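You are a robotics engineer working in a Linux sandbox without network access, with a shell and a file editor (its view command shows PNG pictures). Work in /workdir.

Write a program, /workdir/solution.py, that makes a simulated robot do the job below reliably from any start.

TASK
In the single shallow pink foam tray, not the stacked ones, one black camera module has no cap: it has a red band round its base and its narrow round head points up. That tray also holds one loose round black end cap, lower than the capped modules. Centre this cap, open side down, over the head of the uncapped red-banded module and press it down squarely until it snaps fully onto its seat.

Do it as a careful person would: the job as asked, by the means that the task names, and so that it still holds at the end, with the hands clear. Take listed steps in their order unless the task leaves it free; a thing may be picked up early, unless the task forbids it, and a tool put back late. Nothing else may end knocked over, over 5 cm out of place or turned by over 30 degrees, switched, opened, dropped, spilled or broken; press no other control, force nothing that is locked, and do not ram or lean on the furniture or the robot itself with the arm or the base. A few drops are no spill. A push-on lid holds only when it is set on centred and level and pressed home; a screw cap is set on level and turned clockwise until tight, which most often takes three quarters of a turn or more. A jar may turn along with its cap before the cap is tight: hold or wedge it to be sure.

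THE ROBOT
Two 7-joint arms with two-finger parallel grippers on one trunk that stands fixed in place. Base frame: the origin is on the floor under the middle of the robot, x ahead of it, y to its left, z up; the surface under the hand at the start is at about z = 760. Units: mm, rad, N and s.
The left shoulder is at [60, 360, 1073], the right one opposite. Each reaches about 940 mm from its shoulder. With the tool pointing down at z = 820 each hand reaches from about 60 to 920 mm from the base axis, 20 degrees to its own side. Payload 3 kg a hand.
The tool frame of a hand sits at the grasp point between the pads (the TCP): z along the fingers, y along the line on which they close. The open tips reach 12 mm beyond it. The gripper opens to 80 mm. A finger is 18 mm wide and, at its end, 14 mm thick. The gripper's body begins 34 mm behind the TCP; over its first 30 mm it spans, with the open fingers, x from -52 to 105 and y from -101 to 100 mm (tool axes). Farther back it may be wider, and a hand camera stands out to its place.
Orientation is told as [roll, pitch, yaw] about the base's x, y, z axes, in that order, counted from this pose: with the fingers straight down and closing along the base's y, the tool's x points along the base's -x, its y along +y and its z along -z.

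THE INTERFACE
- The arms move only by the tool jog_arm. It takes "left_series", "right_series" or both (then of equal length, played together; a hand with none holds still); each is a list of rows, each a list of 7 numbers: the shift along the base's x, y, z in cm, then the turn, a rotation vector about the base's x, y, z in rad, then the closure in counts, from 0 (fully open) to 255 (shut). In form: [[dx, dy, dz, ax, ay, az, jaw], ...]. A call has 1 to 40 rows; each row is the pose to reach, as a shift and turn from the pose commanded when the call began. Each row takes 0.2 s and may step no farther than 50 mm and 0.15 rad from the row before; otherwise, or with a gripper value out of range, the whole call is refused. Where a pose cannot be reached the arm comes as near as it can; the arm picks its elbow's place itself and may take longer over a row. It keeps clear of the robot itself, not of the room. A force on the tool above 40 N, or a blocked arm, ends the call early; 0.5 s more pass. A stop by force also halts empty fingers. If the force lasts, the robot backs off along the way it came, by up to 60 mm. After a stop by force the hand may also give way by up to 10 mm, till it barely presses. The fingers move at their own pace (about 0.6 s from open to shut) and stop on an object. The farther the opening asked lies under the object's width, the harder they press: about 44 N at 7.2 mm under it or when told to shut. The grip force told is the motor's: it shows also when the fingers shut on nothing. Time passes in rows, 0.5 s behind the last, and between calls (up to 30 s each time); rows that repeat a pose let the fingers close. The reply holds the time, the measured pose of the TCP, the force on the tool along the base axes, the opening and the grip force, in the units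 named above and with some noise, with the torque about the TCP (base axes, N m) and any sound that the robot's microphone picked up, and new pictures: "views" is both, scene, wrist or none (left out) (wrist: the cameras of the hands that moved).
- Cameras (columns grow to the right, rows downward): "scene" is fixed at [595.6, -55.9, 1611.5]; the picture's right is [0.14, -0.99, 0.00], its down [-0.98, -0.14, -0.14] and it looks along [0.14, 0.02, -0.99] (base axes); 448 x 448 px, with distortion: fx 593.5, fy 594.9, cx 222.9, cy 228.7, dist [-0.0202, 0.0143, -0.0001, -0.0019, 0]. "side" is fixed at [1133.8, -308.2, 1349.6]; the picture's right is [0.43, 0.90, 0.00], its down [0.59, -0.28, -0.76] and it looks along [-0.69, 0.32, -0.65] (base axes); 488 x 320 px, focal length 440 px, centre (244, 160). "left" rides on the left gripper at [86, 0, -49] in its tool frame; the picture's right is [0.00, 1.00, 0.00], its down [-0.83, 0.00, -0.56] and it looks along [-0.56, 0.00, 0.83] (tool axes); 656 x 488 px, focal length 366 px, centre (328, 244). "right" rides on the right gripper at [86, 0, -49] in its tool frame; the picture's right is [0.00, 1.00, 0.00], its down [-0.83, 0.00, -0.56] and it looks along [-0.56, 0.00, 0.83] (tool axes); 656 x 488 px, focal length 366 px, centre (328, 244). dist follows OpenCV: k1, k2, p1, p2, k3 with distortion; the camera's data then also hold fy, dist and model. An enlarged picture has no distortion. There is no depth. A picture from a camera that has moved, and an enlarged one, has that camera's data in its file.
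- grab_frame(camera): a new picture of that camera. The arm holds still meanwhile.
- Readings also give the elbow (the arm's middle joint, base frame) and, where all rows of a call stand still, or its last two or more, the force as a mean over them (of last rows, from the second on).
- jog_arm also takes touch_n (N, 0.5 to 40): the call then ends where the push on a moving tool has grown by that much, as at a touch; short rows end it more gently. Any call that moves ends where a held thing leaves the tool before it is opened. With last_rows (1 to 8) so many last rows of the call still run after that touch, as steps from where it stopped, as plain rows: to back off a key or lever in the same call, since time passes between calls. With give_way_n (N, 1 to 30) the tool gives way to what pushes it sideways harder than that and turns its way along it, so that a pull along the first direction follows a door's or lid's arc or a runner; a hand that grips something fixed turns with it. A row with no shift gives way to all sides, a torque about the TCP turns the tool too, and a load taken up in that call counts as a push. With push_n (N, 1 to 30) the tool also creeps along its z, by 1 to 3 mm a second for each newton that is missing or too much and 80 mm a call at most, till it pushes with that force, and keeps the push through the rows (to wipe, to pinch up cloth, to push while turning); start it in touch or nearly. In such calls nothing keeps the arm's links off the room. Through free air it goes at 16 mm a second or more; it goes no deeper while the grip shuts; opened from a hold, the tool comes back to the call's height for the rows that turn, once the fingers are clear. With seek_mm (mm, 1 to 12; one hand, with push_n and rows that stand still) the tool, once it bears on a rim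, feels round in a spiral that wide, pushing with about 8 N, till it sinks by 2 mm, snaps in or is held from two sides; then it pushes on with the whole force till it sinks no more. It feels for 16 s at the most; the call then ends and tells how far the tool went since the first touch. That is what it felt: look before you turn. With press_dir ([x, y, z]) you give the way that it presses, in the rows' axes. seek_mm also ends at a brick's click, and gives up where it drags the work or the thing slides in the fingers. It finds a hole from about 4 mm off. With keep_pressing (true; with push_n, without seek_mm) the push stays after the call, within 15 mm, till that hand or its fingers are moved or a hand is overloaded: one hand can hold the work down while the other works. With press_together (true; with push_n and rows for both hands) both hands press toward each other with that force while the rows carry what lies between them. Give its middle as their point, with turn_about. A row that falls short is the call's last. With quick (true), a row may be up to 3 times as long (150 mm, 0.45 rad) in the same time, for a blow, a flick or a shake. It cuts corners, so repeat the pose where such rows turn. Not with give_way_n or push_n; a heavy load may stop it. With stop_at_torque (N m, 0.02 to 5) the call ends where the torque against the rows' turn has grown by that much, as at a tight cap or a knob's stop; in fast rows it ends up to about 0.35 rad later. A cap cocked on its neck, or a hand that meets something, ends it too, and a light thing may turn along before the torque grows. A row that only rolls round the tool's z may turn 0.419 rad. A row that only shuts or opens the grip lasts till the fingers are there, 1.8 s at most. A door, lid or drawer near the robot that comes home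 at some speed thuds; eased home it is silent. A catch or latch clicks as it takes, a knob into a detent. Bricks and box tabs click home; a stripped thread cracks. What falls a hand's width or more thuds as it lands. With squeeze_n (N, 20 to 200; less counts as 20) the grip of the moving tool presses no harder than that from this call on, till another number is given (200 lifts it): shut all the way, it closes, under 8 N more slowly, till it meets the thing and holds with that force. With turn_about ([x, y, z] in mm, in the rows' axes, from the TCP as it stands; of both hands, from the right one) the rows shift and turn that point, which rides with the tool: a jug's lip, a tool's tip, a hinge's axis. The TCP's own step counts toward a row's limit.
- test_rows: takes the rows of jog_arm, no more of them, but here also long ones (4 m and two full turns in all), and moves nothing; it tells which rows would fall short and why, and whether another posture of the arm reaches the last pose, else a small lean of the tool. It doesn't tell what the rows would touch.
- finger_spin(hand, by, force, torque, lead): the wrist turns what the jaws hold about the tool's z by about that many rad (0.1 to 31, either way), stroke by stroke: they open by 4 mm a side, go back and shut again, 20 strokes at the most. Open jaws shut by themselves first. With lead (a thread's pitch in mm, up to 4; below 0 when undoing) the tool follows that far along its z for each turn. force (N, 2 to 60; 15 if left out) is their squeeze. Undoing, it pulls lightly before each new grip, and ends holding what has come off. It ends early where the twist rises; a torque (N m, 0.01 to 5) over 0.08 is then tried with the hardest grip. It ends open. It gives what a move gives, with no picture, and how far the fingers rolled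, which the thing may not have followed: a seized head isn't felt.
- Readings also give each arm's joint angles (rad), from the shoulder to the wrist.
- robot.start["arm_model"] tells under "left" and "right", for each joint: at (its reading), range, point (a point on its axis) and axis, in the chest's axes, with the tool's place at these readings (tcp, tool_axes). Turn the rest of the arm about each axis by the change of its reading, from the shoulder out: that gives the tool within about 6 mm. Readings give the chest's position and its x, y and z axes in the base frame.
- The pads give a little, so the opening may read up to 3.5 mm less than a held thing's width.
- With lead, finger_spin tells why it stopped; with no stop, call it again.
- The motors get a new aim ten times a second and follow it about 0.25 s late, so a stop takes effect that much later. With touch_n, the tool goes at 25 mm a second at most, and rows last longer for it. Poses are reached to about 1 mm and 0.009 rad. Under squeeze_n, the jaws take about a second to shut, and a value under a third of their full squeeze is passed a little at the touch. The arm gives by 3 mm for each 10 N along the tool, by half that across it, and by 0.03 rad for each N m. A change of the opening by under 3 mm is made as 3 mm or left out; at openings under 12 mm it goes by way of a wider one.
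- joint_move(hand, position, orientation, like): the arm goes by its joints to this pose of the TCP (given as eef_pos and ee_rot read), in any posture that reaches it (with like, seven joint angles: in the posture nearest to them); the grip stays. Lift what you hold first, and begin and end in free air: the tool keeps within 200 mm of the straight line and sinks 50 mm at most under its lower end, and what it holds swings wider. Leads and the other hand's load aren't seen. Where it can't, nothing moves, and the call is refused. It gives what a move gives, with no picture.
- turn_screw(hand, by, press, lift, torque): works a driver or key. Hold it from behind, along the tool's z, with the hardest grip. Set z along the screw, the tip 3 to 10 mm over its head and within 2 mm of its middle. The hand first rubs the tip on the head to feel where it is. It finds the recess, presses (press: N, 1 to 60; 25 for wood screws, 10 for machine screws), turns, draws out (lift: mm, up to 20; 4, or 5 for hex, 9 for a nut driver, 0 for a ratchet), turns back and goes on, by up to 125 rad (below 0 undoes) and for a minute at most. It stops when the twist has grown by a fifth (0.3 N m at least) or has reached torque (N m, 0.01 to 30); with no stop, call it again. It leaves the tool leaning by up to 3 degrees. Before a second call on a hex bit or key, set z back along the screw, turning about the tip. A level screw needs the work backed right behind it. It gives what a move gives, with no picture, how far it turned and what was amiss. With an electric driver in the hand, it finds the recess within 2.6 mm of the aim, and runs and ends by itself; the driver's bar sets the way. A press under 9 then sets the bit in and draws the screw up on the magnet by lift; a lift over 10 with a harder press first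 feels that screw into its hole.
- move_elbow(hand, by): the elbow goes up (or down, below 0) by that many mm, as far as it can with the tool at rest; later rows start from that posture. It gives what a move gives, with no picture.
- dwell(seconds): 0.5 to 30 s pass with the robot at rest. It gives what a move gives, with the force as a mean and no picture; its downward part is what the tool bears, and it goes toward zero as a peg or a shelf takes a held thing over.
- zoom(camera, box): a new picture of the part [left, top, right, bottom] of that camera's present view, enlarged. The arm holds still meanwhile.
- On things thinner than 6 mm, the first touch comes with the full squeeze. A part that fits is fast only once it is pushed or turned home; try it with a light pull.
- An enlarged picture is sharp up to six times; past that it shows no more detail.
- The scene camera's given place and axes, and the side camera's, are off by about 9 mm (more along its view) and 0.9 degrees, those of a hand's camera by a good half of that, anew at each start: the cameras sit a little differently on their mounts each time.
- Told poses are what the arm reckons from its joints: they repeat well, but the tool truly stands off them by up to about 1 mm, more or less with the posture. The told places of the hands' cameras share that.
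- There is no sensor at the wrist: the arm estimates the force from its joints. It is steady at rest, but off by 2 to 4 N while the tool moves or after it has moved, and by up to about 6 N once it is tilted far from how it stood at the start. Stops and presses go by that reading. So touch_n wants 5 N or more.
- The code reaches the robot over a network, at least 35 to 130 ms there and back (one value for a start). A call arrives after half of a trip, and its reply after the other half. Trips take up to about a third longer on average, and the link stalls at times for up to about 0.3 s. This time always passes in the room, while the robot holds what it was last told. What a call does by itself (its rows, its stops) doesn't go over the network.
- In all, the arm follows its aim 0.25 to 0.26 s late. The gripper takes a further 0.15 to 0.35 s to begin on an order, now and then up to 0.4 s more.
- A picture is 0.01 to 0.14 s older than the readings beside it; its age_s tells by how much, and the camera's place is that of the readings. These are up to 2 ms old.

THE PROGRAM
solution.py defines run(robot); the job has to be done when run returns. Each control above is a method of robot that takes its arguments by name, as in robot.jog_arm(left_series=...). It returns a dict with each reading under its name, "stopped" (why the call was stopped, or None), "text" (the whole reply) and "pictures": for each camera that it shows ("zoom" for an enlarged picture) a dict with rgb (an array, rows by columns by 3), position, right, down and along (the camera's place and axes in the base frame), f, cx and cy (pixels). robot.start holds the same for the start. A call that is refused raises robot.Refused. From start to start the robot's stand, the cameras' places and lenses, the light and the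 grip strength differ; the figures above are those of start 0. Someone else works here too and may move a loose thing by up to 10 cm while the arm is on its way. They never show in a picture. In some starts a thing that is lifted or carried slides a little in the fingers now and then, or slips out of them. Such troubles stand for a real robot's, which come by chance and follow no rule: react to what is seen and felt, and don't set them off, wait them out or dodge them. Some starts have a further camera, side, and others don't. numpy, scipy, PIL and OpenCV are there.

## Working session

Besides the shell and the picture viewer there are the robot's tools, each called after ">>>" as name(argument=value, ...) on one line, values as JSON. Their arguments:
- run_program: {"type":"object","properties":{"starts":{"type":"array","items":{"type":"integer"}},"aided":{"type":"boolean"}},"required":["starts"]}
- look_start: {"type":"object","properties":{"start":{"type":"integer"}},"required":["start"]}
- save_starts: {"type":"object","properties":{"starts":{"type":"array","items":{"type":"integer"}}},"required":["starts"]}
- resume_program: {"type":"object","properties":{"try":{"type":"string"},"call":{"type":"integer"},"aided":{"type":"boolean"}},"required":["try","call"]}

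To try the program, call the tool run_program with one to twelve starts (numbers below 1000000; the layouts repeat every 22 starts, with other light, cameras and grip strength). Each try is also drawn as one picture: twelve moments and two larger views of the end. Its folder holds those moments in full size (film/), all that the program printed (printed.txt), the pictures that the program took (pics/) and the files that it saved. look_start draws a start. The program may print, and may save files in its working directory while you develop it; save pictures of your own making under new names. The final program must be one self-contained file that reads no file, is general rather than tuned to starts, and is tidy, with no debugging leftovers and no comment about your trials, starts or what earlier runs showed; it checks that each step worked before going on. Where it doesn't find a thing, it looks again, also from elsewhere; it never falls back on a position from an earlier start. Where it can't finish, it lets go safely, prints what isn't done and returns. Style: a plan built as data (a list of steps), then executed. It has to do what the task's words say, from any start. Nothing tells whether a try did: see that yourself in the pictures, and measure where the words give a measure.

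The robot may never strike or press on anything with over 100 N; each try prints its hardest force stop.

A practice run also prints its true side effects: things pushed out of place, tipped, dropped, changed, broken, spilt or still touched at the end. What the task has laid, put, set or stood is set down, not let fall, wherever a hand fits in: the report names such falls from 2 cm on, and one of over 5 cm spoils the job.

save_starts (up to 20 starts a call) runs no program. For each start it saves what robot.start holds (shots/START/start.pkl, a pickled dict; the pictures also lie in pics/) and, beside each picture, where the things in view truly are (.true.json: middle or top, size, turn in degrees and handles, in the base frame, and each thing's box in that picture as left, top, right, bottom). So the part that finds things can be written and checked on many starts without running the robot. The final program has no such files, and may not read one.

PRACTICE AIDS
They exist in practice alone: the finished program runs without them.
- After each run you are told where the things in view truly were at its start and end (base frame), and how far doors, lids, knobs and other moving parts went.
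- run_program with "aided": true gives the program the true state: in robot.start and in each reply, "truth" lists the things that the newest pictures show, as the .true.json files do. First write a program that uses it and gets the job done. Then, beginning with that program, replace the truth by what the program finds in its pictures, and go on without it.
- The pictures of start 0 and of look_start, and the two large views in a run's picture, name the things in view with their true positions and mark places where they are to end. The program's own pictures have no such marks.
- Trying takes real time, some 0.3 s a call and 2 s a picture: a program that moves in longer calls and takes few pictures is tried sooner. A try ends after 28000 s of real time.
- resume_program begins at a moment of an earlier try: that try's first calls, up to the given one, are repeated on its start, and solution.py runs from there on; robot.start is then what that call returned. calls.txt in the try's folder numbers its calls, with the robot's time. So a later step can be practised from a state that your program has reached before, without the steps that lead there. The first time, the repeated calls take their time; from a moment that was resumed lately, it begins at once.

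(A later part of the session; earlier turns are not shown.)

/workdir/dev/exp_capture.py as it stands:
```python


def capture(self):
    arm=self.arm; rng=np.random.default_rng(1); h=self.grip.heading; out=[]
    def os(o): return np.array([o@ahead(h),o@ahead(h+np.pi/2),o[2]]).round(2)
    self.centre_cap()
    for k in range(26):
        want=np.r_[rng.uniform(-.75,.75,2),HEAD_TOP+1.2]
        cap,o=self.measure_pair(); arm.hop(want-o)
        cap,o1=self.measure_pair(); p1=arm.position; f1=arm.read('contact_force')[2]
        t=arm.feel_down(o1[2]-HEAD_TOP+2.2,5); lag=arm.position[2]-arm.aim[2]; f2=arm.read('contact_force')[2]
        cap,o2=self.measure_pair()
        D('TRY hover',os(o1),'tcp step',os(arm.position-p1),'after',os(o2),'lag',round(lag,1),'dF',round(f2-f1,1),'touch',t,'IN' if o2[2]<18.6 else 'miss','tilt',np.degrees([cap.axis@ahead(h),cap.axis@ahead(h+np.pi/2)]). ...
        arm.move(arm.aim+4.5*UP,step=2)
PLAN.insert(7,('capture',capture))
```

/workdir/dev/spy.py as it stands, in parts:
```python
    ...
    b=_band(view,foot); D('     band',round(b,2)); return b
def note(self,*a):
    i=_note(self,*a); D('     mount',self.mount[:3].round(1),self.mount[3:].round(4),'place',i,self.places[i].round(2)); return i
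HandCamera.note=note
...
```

>>> run_program(starts=[0,1], aided=true)

```text
start 0: the program crashed; ended at 8 s after 6 calls; force stops 0; side effects: none; picture: runs/011_start0/film.png
truly, at the start (base frame, mm): red-banded reject module middle [790.0, -100.0, 778.0], turned -90.0 degrees; round cap middle [757.0, -251.0, 785.0], turned 80.0 degrees; round cap middle [764.0, -216.0, 785.0], turned -150.0 degrees; camera module middle [757.0, -251.0, 778.0], turned 80.0 degrees; camera module middle [764.0, -216.0, 778.0], turned -150.0 degrees; round cap middle [800.0, -10.0, 774.0], turned -90.0 degrees; round cap middle [789.0, -253.0, 785.0], turned -140.0 degrees; round cap middle [798.0, -208.0, 785.0], turned -145.0 degrees; camera module middle [789.0, -253.0, 778.0], turned -140.0 degrees; camera module middle [798.0, -208.0, 778.0], turned -145.0 degrees; camera module middle [878.0, -336.0, 823.0], turned -97.0 degrees; camera module middle [878.0, -369.0, 823.0], turned -81.0 degrees; foam stacking tray middle [960.0, 377.0, 918.0], turned -90.0 degrees; foam channel tray middle [959.0, 392.0, 953.0], turned -88.0 degrees; foam stacking tray middle [931.0, 359.0, 782.0], turned -88.0 degrees; foam stacking tray middle [964.0, 374.0, 872.0], turned -91.0 degrees
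truly, at the end (base frame, mm): red-banded reject module middle [790.0, -100.0, 778.0], turned -90.0 degrees; round cap middle [764.0, -216.0, 785.0], turned -150.0 degrees; camera module middle [764.0, -216.0, 778.0], turned -150.0 degrees; round cap middle [798.0, -208.0, 785.0], turned -145.0 degrees; round cap middle [757.0, -251.0, 785.0], turned 80.0 degrees; camera module middle [798.0, -208.0, 778.0], turned -145.0 degrees; camera module middle [757.0, -251.0, 778.0], turned 80.0 degrees; round cap middle [789.0, -253.0, 785.0], turned -140.0 degrees; camera module middle [789.0, -253.0, 778.0], turned -140.0 degrees; round cap middle [800.0, -10.0, 774.0], turned -90.0 degrees; camera module middle [878.0, -336.0, 823.0], turned -97.0 degrees; foam work tray middle [930.0, -101.0, 774.0], turned -90.0 degrees; camera module middle [878.0, -369.0, 823.0], turned -81.0 degrees; camera module middle [912.0, -336.0, 823.0], turned -93.0 degrees; camera module middle [911.0, -369.0, 823.0], turned -90.0 degrees; camera module middle [877.0, -403.0, 823.0], turned -88.0 degrees
Traceback (most recent call last):
  File "solution.py", line 910, in run
    try: _run(Spy(robot))
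         ~~~~^^^^^^^^^^^^
  File "solution.py", line 843, in run
    step(job)
    ~~~~^^^^^
  File "solution.py", line 904, in g
    def g(job): D('STEP',n,job.grip and np.degrees([job.grip.heading,job.grip.lean]).round(0),truth(job.robot)); f(job)
                                                                                                                 ~^^^^^
  File "solution.py", line 583, in find_parts
    self.index = {shape: camera.note(view, fit.foot, on_floor=shape is MODULE)
                         ~~~~~~~~~~~^^^^^^^^^^^^^^^^^^^^^^^^^^^^^^^^^^^^^^^^^^
TypeError: note() got an unexpected keyword argument 'on_floor'

start 1: the program crashed; ended at 8 s after 6 calls; force stops 0; side effects: none; picture: runs/011_start1/film.png
truly, at the start (base frame, mm): red-banded reject module middle [740.0, -50.0, 778.0], turned -90.0 degrees; round cap middle [707.0, -201.0, 785.0], turned 80.0 degrees; camera module middle [707.0, -201.0, 778.0], turned 80.0 degrees; round cap middle [714.0, -166.0, 785.0], turned -150.0 degrees; round cap middle [739.0, -203.0, 785.0], turned -140.0 degrees; camera module middle [714.0, -166.0, 778.0], turned -150.0 degrees; camera module middle [739.0, -203.0, 778.0], turned -140.0 degrees; round cap middle [748.0, -158.0, 785.0], turned -145.0 degrees; camera module middle [748.0, -158.0, 778.0], turned -145.0 degrees; camera module middle [828.0, -286.0, 823.0], turned -97.0 degrees; camera module middle [828.0, -319.0, 823.0], turned -81.0 degrees; camera module middle [827.0, -353.0, 823.0], turned -88.0 degrees; camera module middle [826.0, -386.0, 823.0], turned -84.0 degrees; camera module middle [827.0, -420.0, 823.0], turned -87.0 degrees; camera module middle [862.0, -286.0, 823.0], turned -93.0 degrees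; camera module middle [861.0, -319.0, 823.0], turned -90.0 degrees
truly, at the end (base frame, mm): red-banded reject module middle [740.0, -50.0, 778.0], turned -90.0 degrees; round cap middle [714.0, -166.0, 785.0], turned -150.0 degrees; camera module middle [714.0, -166.0, 778.0], turned -150.0 degrees; round cap middle [748.0, -158.0, 785.0], turned -145.0 degrees; round cap middle [707.0, -201.0, 785.0], turned 80.0 degrees; camera module middle [748.0, -158.0, 778.0], turned -145.0 degrees; camera module middle [707.0, -201.0, 778.0], turned 80.0 degrees; round cap middle [739.0, -203.0, 785.0], turned -140.0 degrees; camera module middle [739.0, -203.0, 778.0], turned -140.0 degrees; round cap middle [750.0, 40.0, 774.0], turned -90.0 degrees; camera module middle [828.0, -286.0, 823.0], turned -97.0 degrees; foam work tray middle [880.0, -51.0, 774.0], turned -90.0 degrees; camera module middle [828.0, -319.0, 823.0], turned -81.0 degrees; camera module middle [862.0, -286.0, 823.0], turned -93.0 degrees; camera module middle [861.0, -319.0, 823.0], turned -90.0 degrees; camera module middle [827.0, -353.0, 823.0], turned -88.0 degrees
Traceback (most recent call last):
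  File "solution.py", line 910, in run
    try: _run(Spy(robot))
         ~~~~^^^^^^^^^^^^
  File "solution.py", line 843, in run
    step(job)
    ~~~~^^^^^
  File "solution.py", line 904, in g
    def g(job): D('STEP',n,job.grip and np.degrees([job.grip.heading,job.grip.lean]).round(0),truth(job.robot)); f(job)
                                                                                                                 ~^^^^^
  File "solution.py", line 583, in find_parts
    self.index = {shape: camera.note(view, fit.foot, on_floor=shape is MODULE)
                         ~~~~~~~~~~~^^^^^^^^^^^^^^^^^^^^^^^^^^^^^^^^^^^^^^^^^^
TypeError: note() got an unexpected keyword argument 'on_floor'
```

```bash
cd /workdir && for r in runs/011_*; do grep "TRY\|PRINT" $r/detail.txt | cut -c1-200; done
```

```text
(no output)
```

```bash
cd /workdir && sed -i 's/def note(self,\*a):/def note(self,*a,**k):/; s/i=_note(self,\*a);/i=_note(self,*a,**k);/' dev/spy.py && sed -i '1,5s/^import pickle, sys, time/import pickle, sys, time\nnp.set_printoptions(suppress=True)/' dev/spy.py && cat main.py dev/exp_capture.py dev/spy.py > solution.py && python -c "import solution"
```

```text
(no output)
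```

>>> run_program(starts=[0,1])

```text
start 0: the program ran to its end; ended at 235 s after 249 calls; force stops 0; side effects: none; picture: runs/012_start0/film.png
truly, at the start (base frame, mm): red-banded reject module middle [790.0, -100.0, 778.0], turned -90.0 degrees; round cap middle [757.0, -251.0, 785.0], turned 80.0 degrees; round cap middle [764.0, -216.0, 785.0], turned -150.0 degrees; camera module middle [757.0, -251.0, 778.0], turned 80.0 degrees; camera module middle [764.0, -216.0, 778.0], turned -150.0 degrees; round cap middle [800.0, -10.0, 774.0], turned -90.0 degrees; round cap middle [789.0, -253.0, 785.0], turned -140.0 degrees; round cap middle [798.0, -208.0, 785.0], turned -145.0 degrees; camera module middle [789.0, -253.0, 778.0], turned -140.0 degrees; camera module middle [798.0, -208.0, 778.0], turned -145.0 degrees; camera module middle [878.0, -336.0, 823.0], turned -97.0 degrees; camera module middle [878.0, -369.0, 823.0], turned -81.0 degrees; foam stacking tray middle [960.0, 377.0, 918.0], turned -90.0 degrees; foam channel tray middle [959.0, 392.0, 953.0], turned -88.0 degrees; foam stacking tray middle [931.0, 359.0, 782.0], turned -88.0 degrees; foam stacking tray middle [964.0, 374.0, 872.0], turned -91.0 degrees
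truly, at the end (base frame, mm): red-banded reject module middle [790.0, -99.0, 778.0], turned -91.0 degrees; round cap middle [790.0, -99.0, 785.0], turned -97.0 degrees; round cap middle [764.0, -216.0, 785.0], turned -150.0 degrees; round cap middle [798.0, -208.0, 785.0], turned -145.0 degrees; camera module middle [764.0, -216.0, 778.0], turned -150.0 degrees; camera module middle [798.0, -208.0, 778.0], turned -145.0 degrees; round cap middle [757.0, -251.0, 785.0], turned 80.0 degrees; round cap middle [789.0, -253.0, 785.0], turned -140.0 degrees; camera module middle [757.0, -251.0, 778.0], turned 80.0 degrees; camera module middle [789.0, -253.0, 778.0], turned -140.0 degrees; foam work tray middle [931.0, -101.0, 774.0], turned -90.0 degrees; camera module middle [878.0, -336.0, 823.0], turned -97.0 degrees; camera module middle [912.0, -336.0, 823.0], turned -93.0 degrees; camera module middle [945.0, -336.0, 823.0], turned -93.0 degrees; camera module middle [979.0, -337.0, 823.0], turned -90.0 degrees; round cap middle [1047.0, -259.0, 785.0], turned -165.0 degrees
cap -0.84 mm over its seat, 0.43 mm off centre, tilted 0.4 degrees
done: the cap is snapped onto the red-banded module

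start 1: the program ran to its end; ended at 199 s after 207 calls; force stops 0; side effects: none; picture: runs/012_start1/film.png
truly, at the start (base frame, mm): red-banded reject module middle [740.0, -50.0, 778.0], turned -90.0 degrees; round cap middle [707.0, -201.0, 785.0], turned 80.0 degrees; camera module middle [707.0, -201.0, 778.0], turned 80.0 degrees; round cap middle [714.0, -166.0, 785.0], turned -150.0 degrees; round cap middle [739.0, -203.0, 785.0], turned -140.0 degrees; camera module middle [714.0, -166.0, 778.0], turned -150.0 degrees; camera module middle [739.0, -203.0, 778.0], turned -140.0 degrees; round cap middle [748.0, -158.0, 785.0], turned -145.0 degrees; camera module middle [748.0, -158.0, 778.0], turned -145.0 degrees; camera module middle [828.0, -286.0, 823.0], turned -97.0 degrees; camera module middle [828.0, -319.0, 823.0], turned -81.0 degrees; camera module middle [827.0, -353.0, 823.0], turned -88.0 degrees; camera module middle [826.0, -386.0, 823.0], turned -84.0 degrees; camera module middle [827.0, -420.0, 823.0], turned -87.0 degrees; camera module middle [862.0, -286.0, 823.0], turned -93.0 degrees; camera module middle [861.0, -319.0, 823.0], turned -90.0 degrees
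truly, at the end (base frame, mm): red-banded reject module middle [742.0, -48.0, 778.0], turned -91.0 degrees; round cap middle [742.0, -48.0, 785.0], turned -97.0 degrees; round cap middle [714.0, -166.0, 785.0], turned -150.0 degrees; round cap middle [748.0, -158.0, 785.0], turned -145.0 degrees; camera module middle [714.0, -166.0, 778.0], turned -150.0 degrees; camera module middle [748.0, -158.0, 778.0], turned -145.0 degrees; round cap middle [707.0, -201.0, 785.0], turned 80.0 degrees; round cap middle [739.0, -203.0, 785.0], turned -140.0 degrees; camera module middle [707.0, -201.0, 778.0], turned 80.0 degrees; camera module middle [739.0, -203.0, 778.0], turned -140.0 degrees; foam work tray middle [881.0, -51.0, 774.0], turned -90.0 degrees; camera module middle [828.0, -286.0, 823.0], turned -97.0 degrees; camera module middle [862.0, -286.0, 823.0], turned -93.0 degrees; camera module middle [828.0, -319.0, 823.0], turned -81.0 degrees; round cap middle [997.0, -209.0, 785.0], turned -165.0 degrees; camera module middle [997.0, -209.0, 778.0], turned -165.0 degrees
cap -0.11 mm over its seat, 0.18 mm off centre, tilted 0.3 degrees
done: the cap is snapped onto the red-banded module
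```

```bash
cd /workdir && for r in runs/012_*; do grep "TRY\|PRINT" $r/detail.txt | cut -c1-200; done
```

```text
TRY hover [ 0.24  0.11 20.67] tcp step [ 0.22 -0.29 -1.8 ] after [ 0.28  0.05 18.86] lag 0.4 dF 2.3 touch False miss tilt [ 0.2 -1.3]
TRY hover [ 0.14  1.28 21.12] tcp step [ 0.4  -0.36 -3.2 ] after [ 0.11  1.08 17.56] lag -0.1 dF -0.3 touch False IN tilt [ 0.2 -1.4]
TRY hover [-0.33 -0.57 21.68] tcp step [ 0.09 -0.03 -2.7 ] after [-0.16 -0.6  18.84] lag 0.6 dF 1.2 touch False miss tilt [ 0.2 -1.4]
TRY hover [ 0.59 -0.15 20.55] tcp step [-0.09  0.03 -1.6 ] after [ 0.6  -0.18 18.95] lag 0.4 dF 1.6 touch False miss tilt [ 0.2 -1.3]
TRY hover [ 0.19 -0.21 21.81] tcp step [-0.08 -0.82 -3.2 ] after [ 0.06 -0.95 18.65] lag 0.7 dF 3.6 touch False miss tilt [ 0.3 -1.3]
TRY hover [ 0.81 -0.24 21.77] tcp step [ 0.03 -0.22 -2.7 ] after [ 0.78 -0.35 19.03] lag 0.8 dF 2.1 touch False miss tilt [ 0.4 -1.3]
TRY hover [ 0.3   0.03 21.53] tcp step [ 0.16  0.16 -2.5 ] after [ 0.52 -0.14 18.99] lag 0.5 dF 1.2 touch False miss tilt [ 0.2 -1.2]
TRY hover [-0.82  0.25 21.22] tcp step [ 0.38  0.18 -2.2 ] after [-0.79  0.18 19.03] lag 0.7 dF 3.6 touch False miss tilt [ 0.4 -1.3]
TRY hover [-0.53  0.12 20.89] tcp step [-0.26 -0.12 -3.3 ] after [-0.42  0.01 17.93] lag -0.7 dF 0.0 touch False IN tilt [ 0.3 -1.4]
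TRY hover [-0.98 -0.17 20.66] tcp step [ 0.03 -0.22 -2.5 ] after [-0.78 -0.21 18.5 ] lag -0.1 dF 0.8 touch False IN tilt [ 0.4 -1.3]
TRY hover [ 0.07 -0.2  21.21] tcp step [-0.19 -0.25 -2.5 ] after [ 0.37 -0.38 19.07] lag 0.5 dF 3.2 touch False miss tilt [ 0.3 -1.3]
TRY hover [-0.02  0.55 21.66] tcp step [ 0.18 -0.38 -3.  ] after [ 0.16  0.39 18.84] lag 0.6 dF 2.1 touch False miss tilt [ 0.4 -1.3]
TRY hover [ 1.15 -0.   21.53] tcp step [-0.01 -0.32 -2.8 ] after [ 1.13 -0.15 18.89] lag 0.7 dF 0.4 touch False miss tilt [ 0.3 -1.3]
TRY hover [ 0.44 -0.37 21.24] tcp step [ 0.16 -0.16 -2.  ] after [ 0.63 -0.56 18.81] lag 0.8 dF 2.2 touch False miss tilt [ 0.4 -1.4]
TRY hover [ 0.47  0.89 20.83] tcp step [ 0.07  0.19 -1.6 ] after [ 0.33  0.86 18.8 ] lag 0.7 dF 2.0 touch False miss tilt [ 0.3 -1.3]
TRY hover [-0.53 -0.78 20.87] tcp step [ 0.34 -0.23 -1.8 ] after [-0.33 -0.9  18.86] lag 0.7 dF 1.9 touch False miss tilt [ 0.3 -1.3]
TRY hover [ 0.41  0.1  21.56] tcp step [-0.92  0.11 -2.6 ] after [ 0.53  0.16 18.98] lag 0.9 dF 1.8 touch False miss tilt [ 0.5 -1.3]
TRY hover [ 0.24  0.19 20.95] tcp step [-0.03 -0.09 -1.9 ] after [ 0.28  0.13 18.72] lag 0.7 dF 3.0 touch False miss tilt [ 0.5 -1.3]
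TRY hover [-0.73  0.57 21.08] tcp step [ 0.32 -0.01 -2.  ] after [-0.74  0.44 18.91] lag 1.1 dF 1.6 touch False miss tilt [ 0.3 -1.3]
TRY hover [-0.45 -0.48 21.59] tcp step [ 0.16 -0.16 -2.8 ] after [-0.37 -0.59 18.78] lag 0.8 dF 2.4 touch False miss tilt [ 0.4 -1.3]
TRY hover [ 0.56  0.31 21.28] tcp step [-0.13 -0.06 -2.4 ] after [ 0.5   0.19 18.69] lag 0.8 dF 0.3 touch False miss tilt [ 0.4 -1.4]
TRY hover [-0.01 -0.14 20.93] tcp step [-0.09  0.03 -2.6 ] after [ 0.13 -0.19 18.93] lag 0.1 dF 1.1 touch False miss tilt [ 0.5 -1.4]
TRY hover [ 0.29 -0.15 20.79] tcp step [ 0.5  -0.07 -1.9 ] after [ 0.55 -0.28 18.93] lag 0.5 dF 2.3 touch False miss tilt [ 0.5 -1.3]
TRY hover [ 0.3   0.16 21.29] tcp step [ 0.28 -0.1  -2.4 ] after [ 0.4   0.05 18.78] lag 0.2 dF 1.2 touch False miss tilt [ 0.4 -1.3]
TRY hover [-0.23  0.45 20.89] tcp step [ 0.19 -0.07 -2.9 ] after [-0.1   0.33 18.18] lag -0.4 dF 0.0 touch False IN tilt [ 0.3 -1.3]
TRY hover [ 0.61  0.46 21.46] tcp step [ 0.   0.  -2.4] after [ 0.55  0.31 18.88] lag 0.7 dF 2.7 touch False miss tilt [ 0.4 -1.3]
PRINT cap -0.84 mm over its seat, 0.43 mm off centre, tilted 0.4 degrees
PRINT done: the cap is snapped onto the red-banded module
TRY hover [ 0.84  0.84 21.16] tcp step [ 0.36 -0.17 -1.7 ] after [ 0.93  0.76 19.57] lag 1.3 dF 3.4 touch False miss tilt [0.  0.4]
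TRY hover [-0.43  0.66 20.86] tcp step [ 0.4   0.15 -1.2 ] after [-0.33  0.51 19.44] lag 1.3 dF 1.3 touch False miss tilt [-0.   0.4]
TRY hover [-0.63  0.37 21.37] tcp step [ 0.23 -0.22 -2.2 ] after [-0.47  0.12 19.3 ] lag 1.0 dF 3.8 touch False miss tilt [-0.2  0.4]
TRY hover [-0.08 -0.18 21.11] tcp step [-0.13 -0.05 -3.9 ] after [-0.22 -0.4  17.28] lag -0.6 dF -0.4 touch False IN tilt [0.1 0.4]
TRY hover [-0.34 -0.42 21.34] tcp step [-0.08 -0.18 -3.6 ] after [-0.54 -0.59 17.58] lag -0.5 dF 0.6 touch False IN tilt [0.1 0.4]
TRY hover [ 0.17 -0.17 20.78] tcp step [ 0.13  0.05 -1.5 ] after [ 0.32 -0.27 19.4 ] lag 1.3 dF 3.4 touch False miss tilt [0.  0.4]
TRY hover [ 0.03 -0.06 20.47] tcp step [ 0.01 -0.22 -2.  ] after [ 0.01 -0.2  18.26] lag 0.0 dF 0.3 touch False IN tilt [0.1 0.4]
TRY hover [-0.24  0.05 21.59] tcp step [ 0.14 -0.17 -3.3 ] after [-0.17 -0.04 18.25] lag -0.2 dF 0.2 touch False IN tilt [0.1 0.3]
TRY hover [-0.81  0.18 21.49] tcp step [ 0.55 -0.25 -1.8 ] after [-0.67 -0.05 19.33] lag 1.5 dF 4.2 touch False miss tilt [-0.2  0.3]
TRY hover [-0.91  0.12 21.47] tcp step [ 0.36 -0.17 -2.4 ] after [-0.71 -0.12 19.38] lag 1.1 dF 3.5 touch False miss tilt [-0.1  0.3]
TRY hover [ 0.32 -0.47 21.42] tcp step [ 0.05 -0.13 -1.6 ] after [ 0.37 -0.63 19.46] lag 1.4 dF 3.2 touch False miss tilt [0.1 0.3]
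TRY hover [ 0.02  0.45 21.11] tcp step [ 0.36 -0.17 -2.8 ] after [ 0.1   0.26 18.46] lag -0.1 dF 1.5 touch False IN tilt [0.  0.3]
TRY hover [ 1.03  0.09 21.32] tcp step [ 0.22  0.01 -1.6 ] after [ 1.17 -0.02 19.45] lag 1.3 dF 3.4 touch False miss tilt [-0.   0.2]
TRY hover [-0.1  -0.05 21.2 ] tcp step [ 0.06 -0.36 -2.7 ] after [-0.1  -0.28 18.28] lag -0.3 dF 0.4 touch False IN tilt [0.1 0.2]
TRY hover [-0.29  0.43 21.9 ] tcp step [ 0.17  0.36 -4.5 ] after [ 0.11  0.52 17.35] lag -0.5 dF 1.3 touch False IN tilt [0.1 0.3]
TRY hover [-0.02 -1.13 21.09] tcp step [ 0.23 -0.22 -1.4 ] after [-0.03 -1.12 19.46] lag 1.4 dF 3.8 touch False miss tilt [0.1 0.2]
TRY hover [ 0.55  0.39 21.55] tcp step [ 0.22  0.01 -1.9 ] after [ 0.65  0.23 19.55] lag 1.4 dF 3.1 touch False miss tilt [0.1 0.1]
TRY hover [ 0.26  0.25 21.13] tcp step [ 0.4   0.15 -2.7 ] after [ 0.29  0.1  18.54] lag -0.0 dF 0.4 touch False IN tilt [0.2 0.2]
TRY hover [-0.65  0.26 20.95] tcp step [ 0.55 -0.47 -1.6 ] after [-0.26 -0.   19.53] lag 1.4 dF 3.7 touch False miss tilt [-0.1  0.2]
TRY hover [-0.28 -0.76 21.85] tcp step [-0.36 -0.06 -4.8 ] after [-0.45 -0.62 17.05] lag -0.7 dF -0.6 touch False IN tilt [0.2 0.2]
TRY hover [ 0.36 -0.13 21.29] tcp step [ 0.08  0.18 -3.6 ] after [ 0.45  0.25 18.06] lag 0.1 dF 0.0 touch False IN tilt [0.2 0.1]
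TRY hover [ 0.09 -0.31 21.52] tcp step [ 0.1  -0.26 -2.  ] after [ 0.01 -0.52 19.34] lag 1.5 dF 3.8 touch False miss tilt [0.3 0.1]
TRY hover [ 0.68 -0.26 21.21] tcp step [ 0.45  0.02 -1.6 ] after [ 0.81 -0.38 19.56] lag 1.6 dF 2.0 touch False miss tilt [0.2 0. ]
TRY hover [-0.31  0.4  21.41] tcp step [ 0.11 -0.49 -3.4 ] after [-0.33  0.09 17.9 ] lag -0.2 dF 1.1 touch False IN tilt [0.2 0.1]
TRY hover [ 0.31  0.81 21.87] tcp step [ 0.06 -0.36 -4.  ] after [ 0.44  0.42 17.74] lag 0.2 dF 0.2 touch False IN tilt [0.3 0.1]
TRY hover [ 0.22  0.3  21.08] tcp step [ 0.02 -0.45 -3.3 ] after [ 0.25  0.08 17.75] lag -0.3 dF 0.7 touch False IN tilt [0.4 0.1]
PRINT cap -0.11 mm over its seat, 0.18 mm off centre, tilted 0.3 degrees
PRINT done: the cap is snapped onto the red-banded module
```

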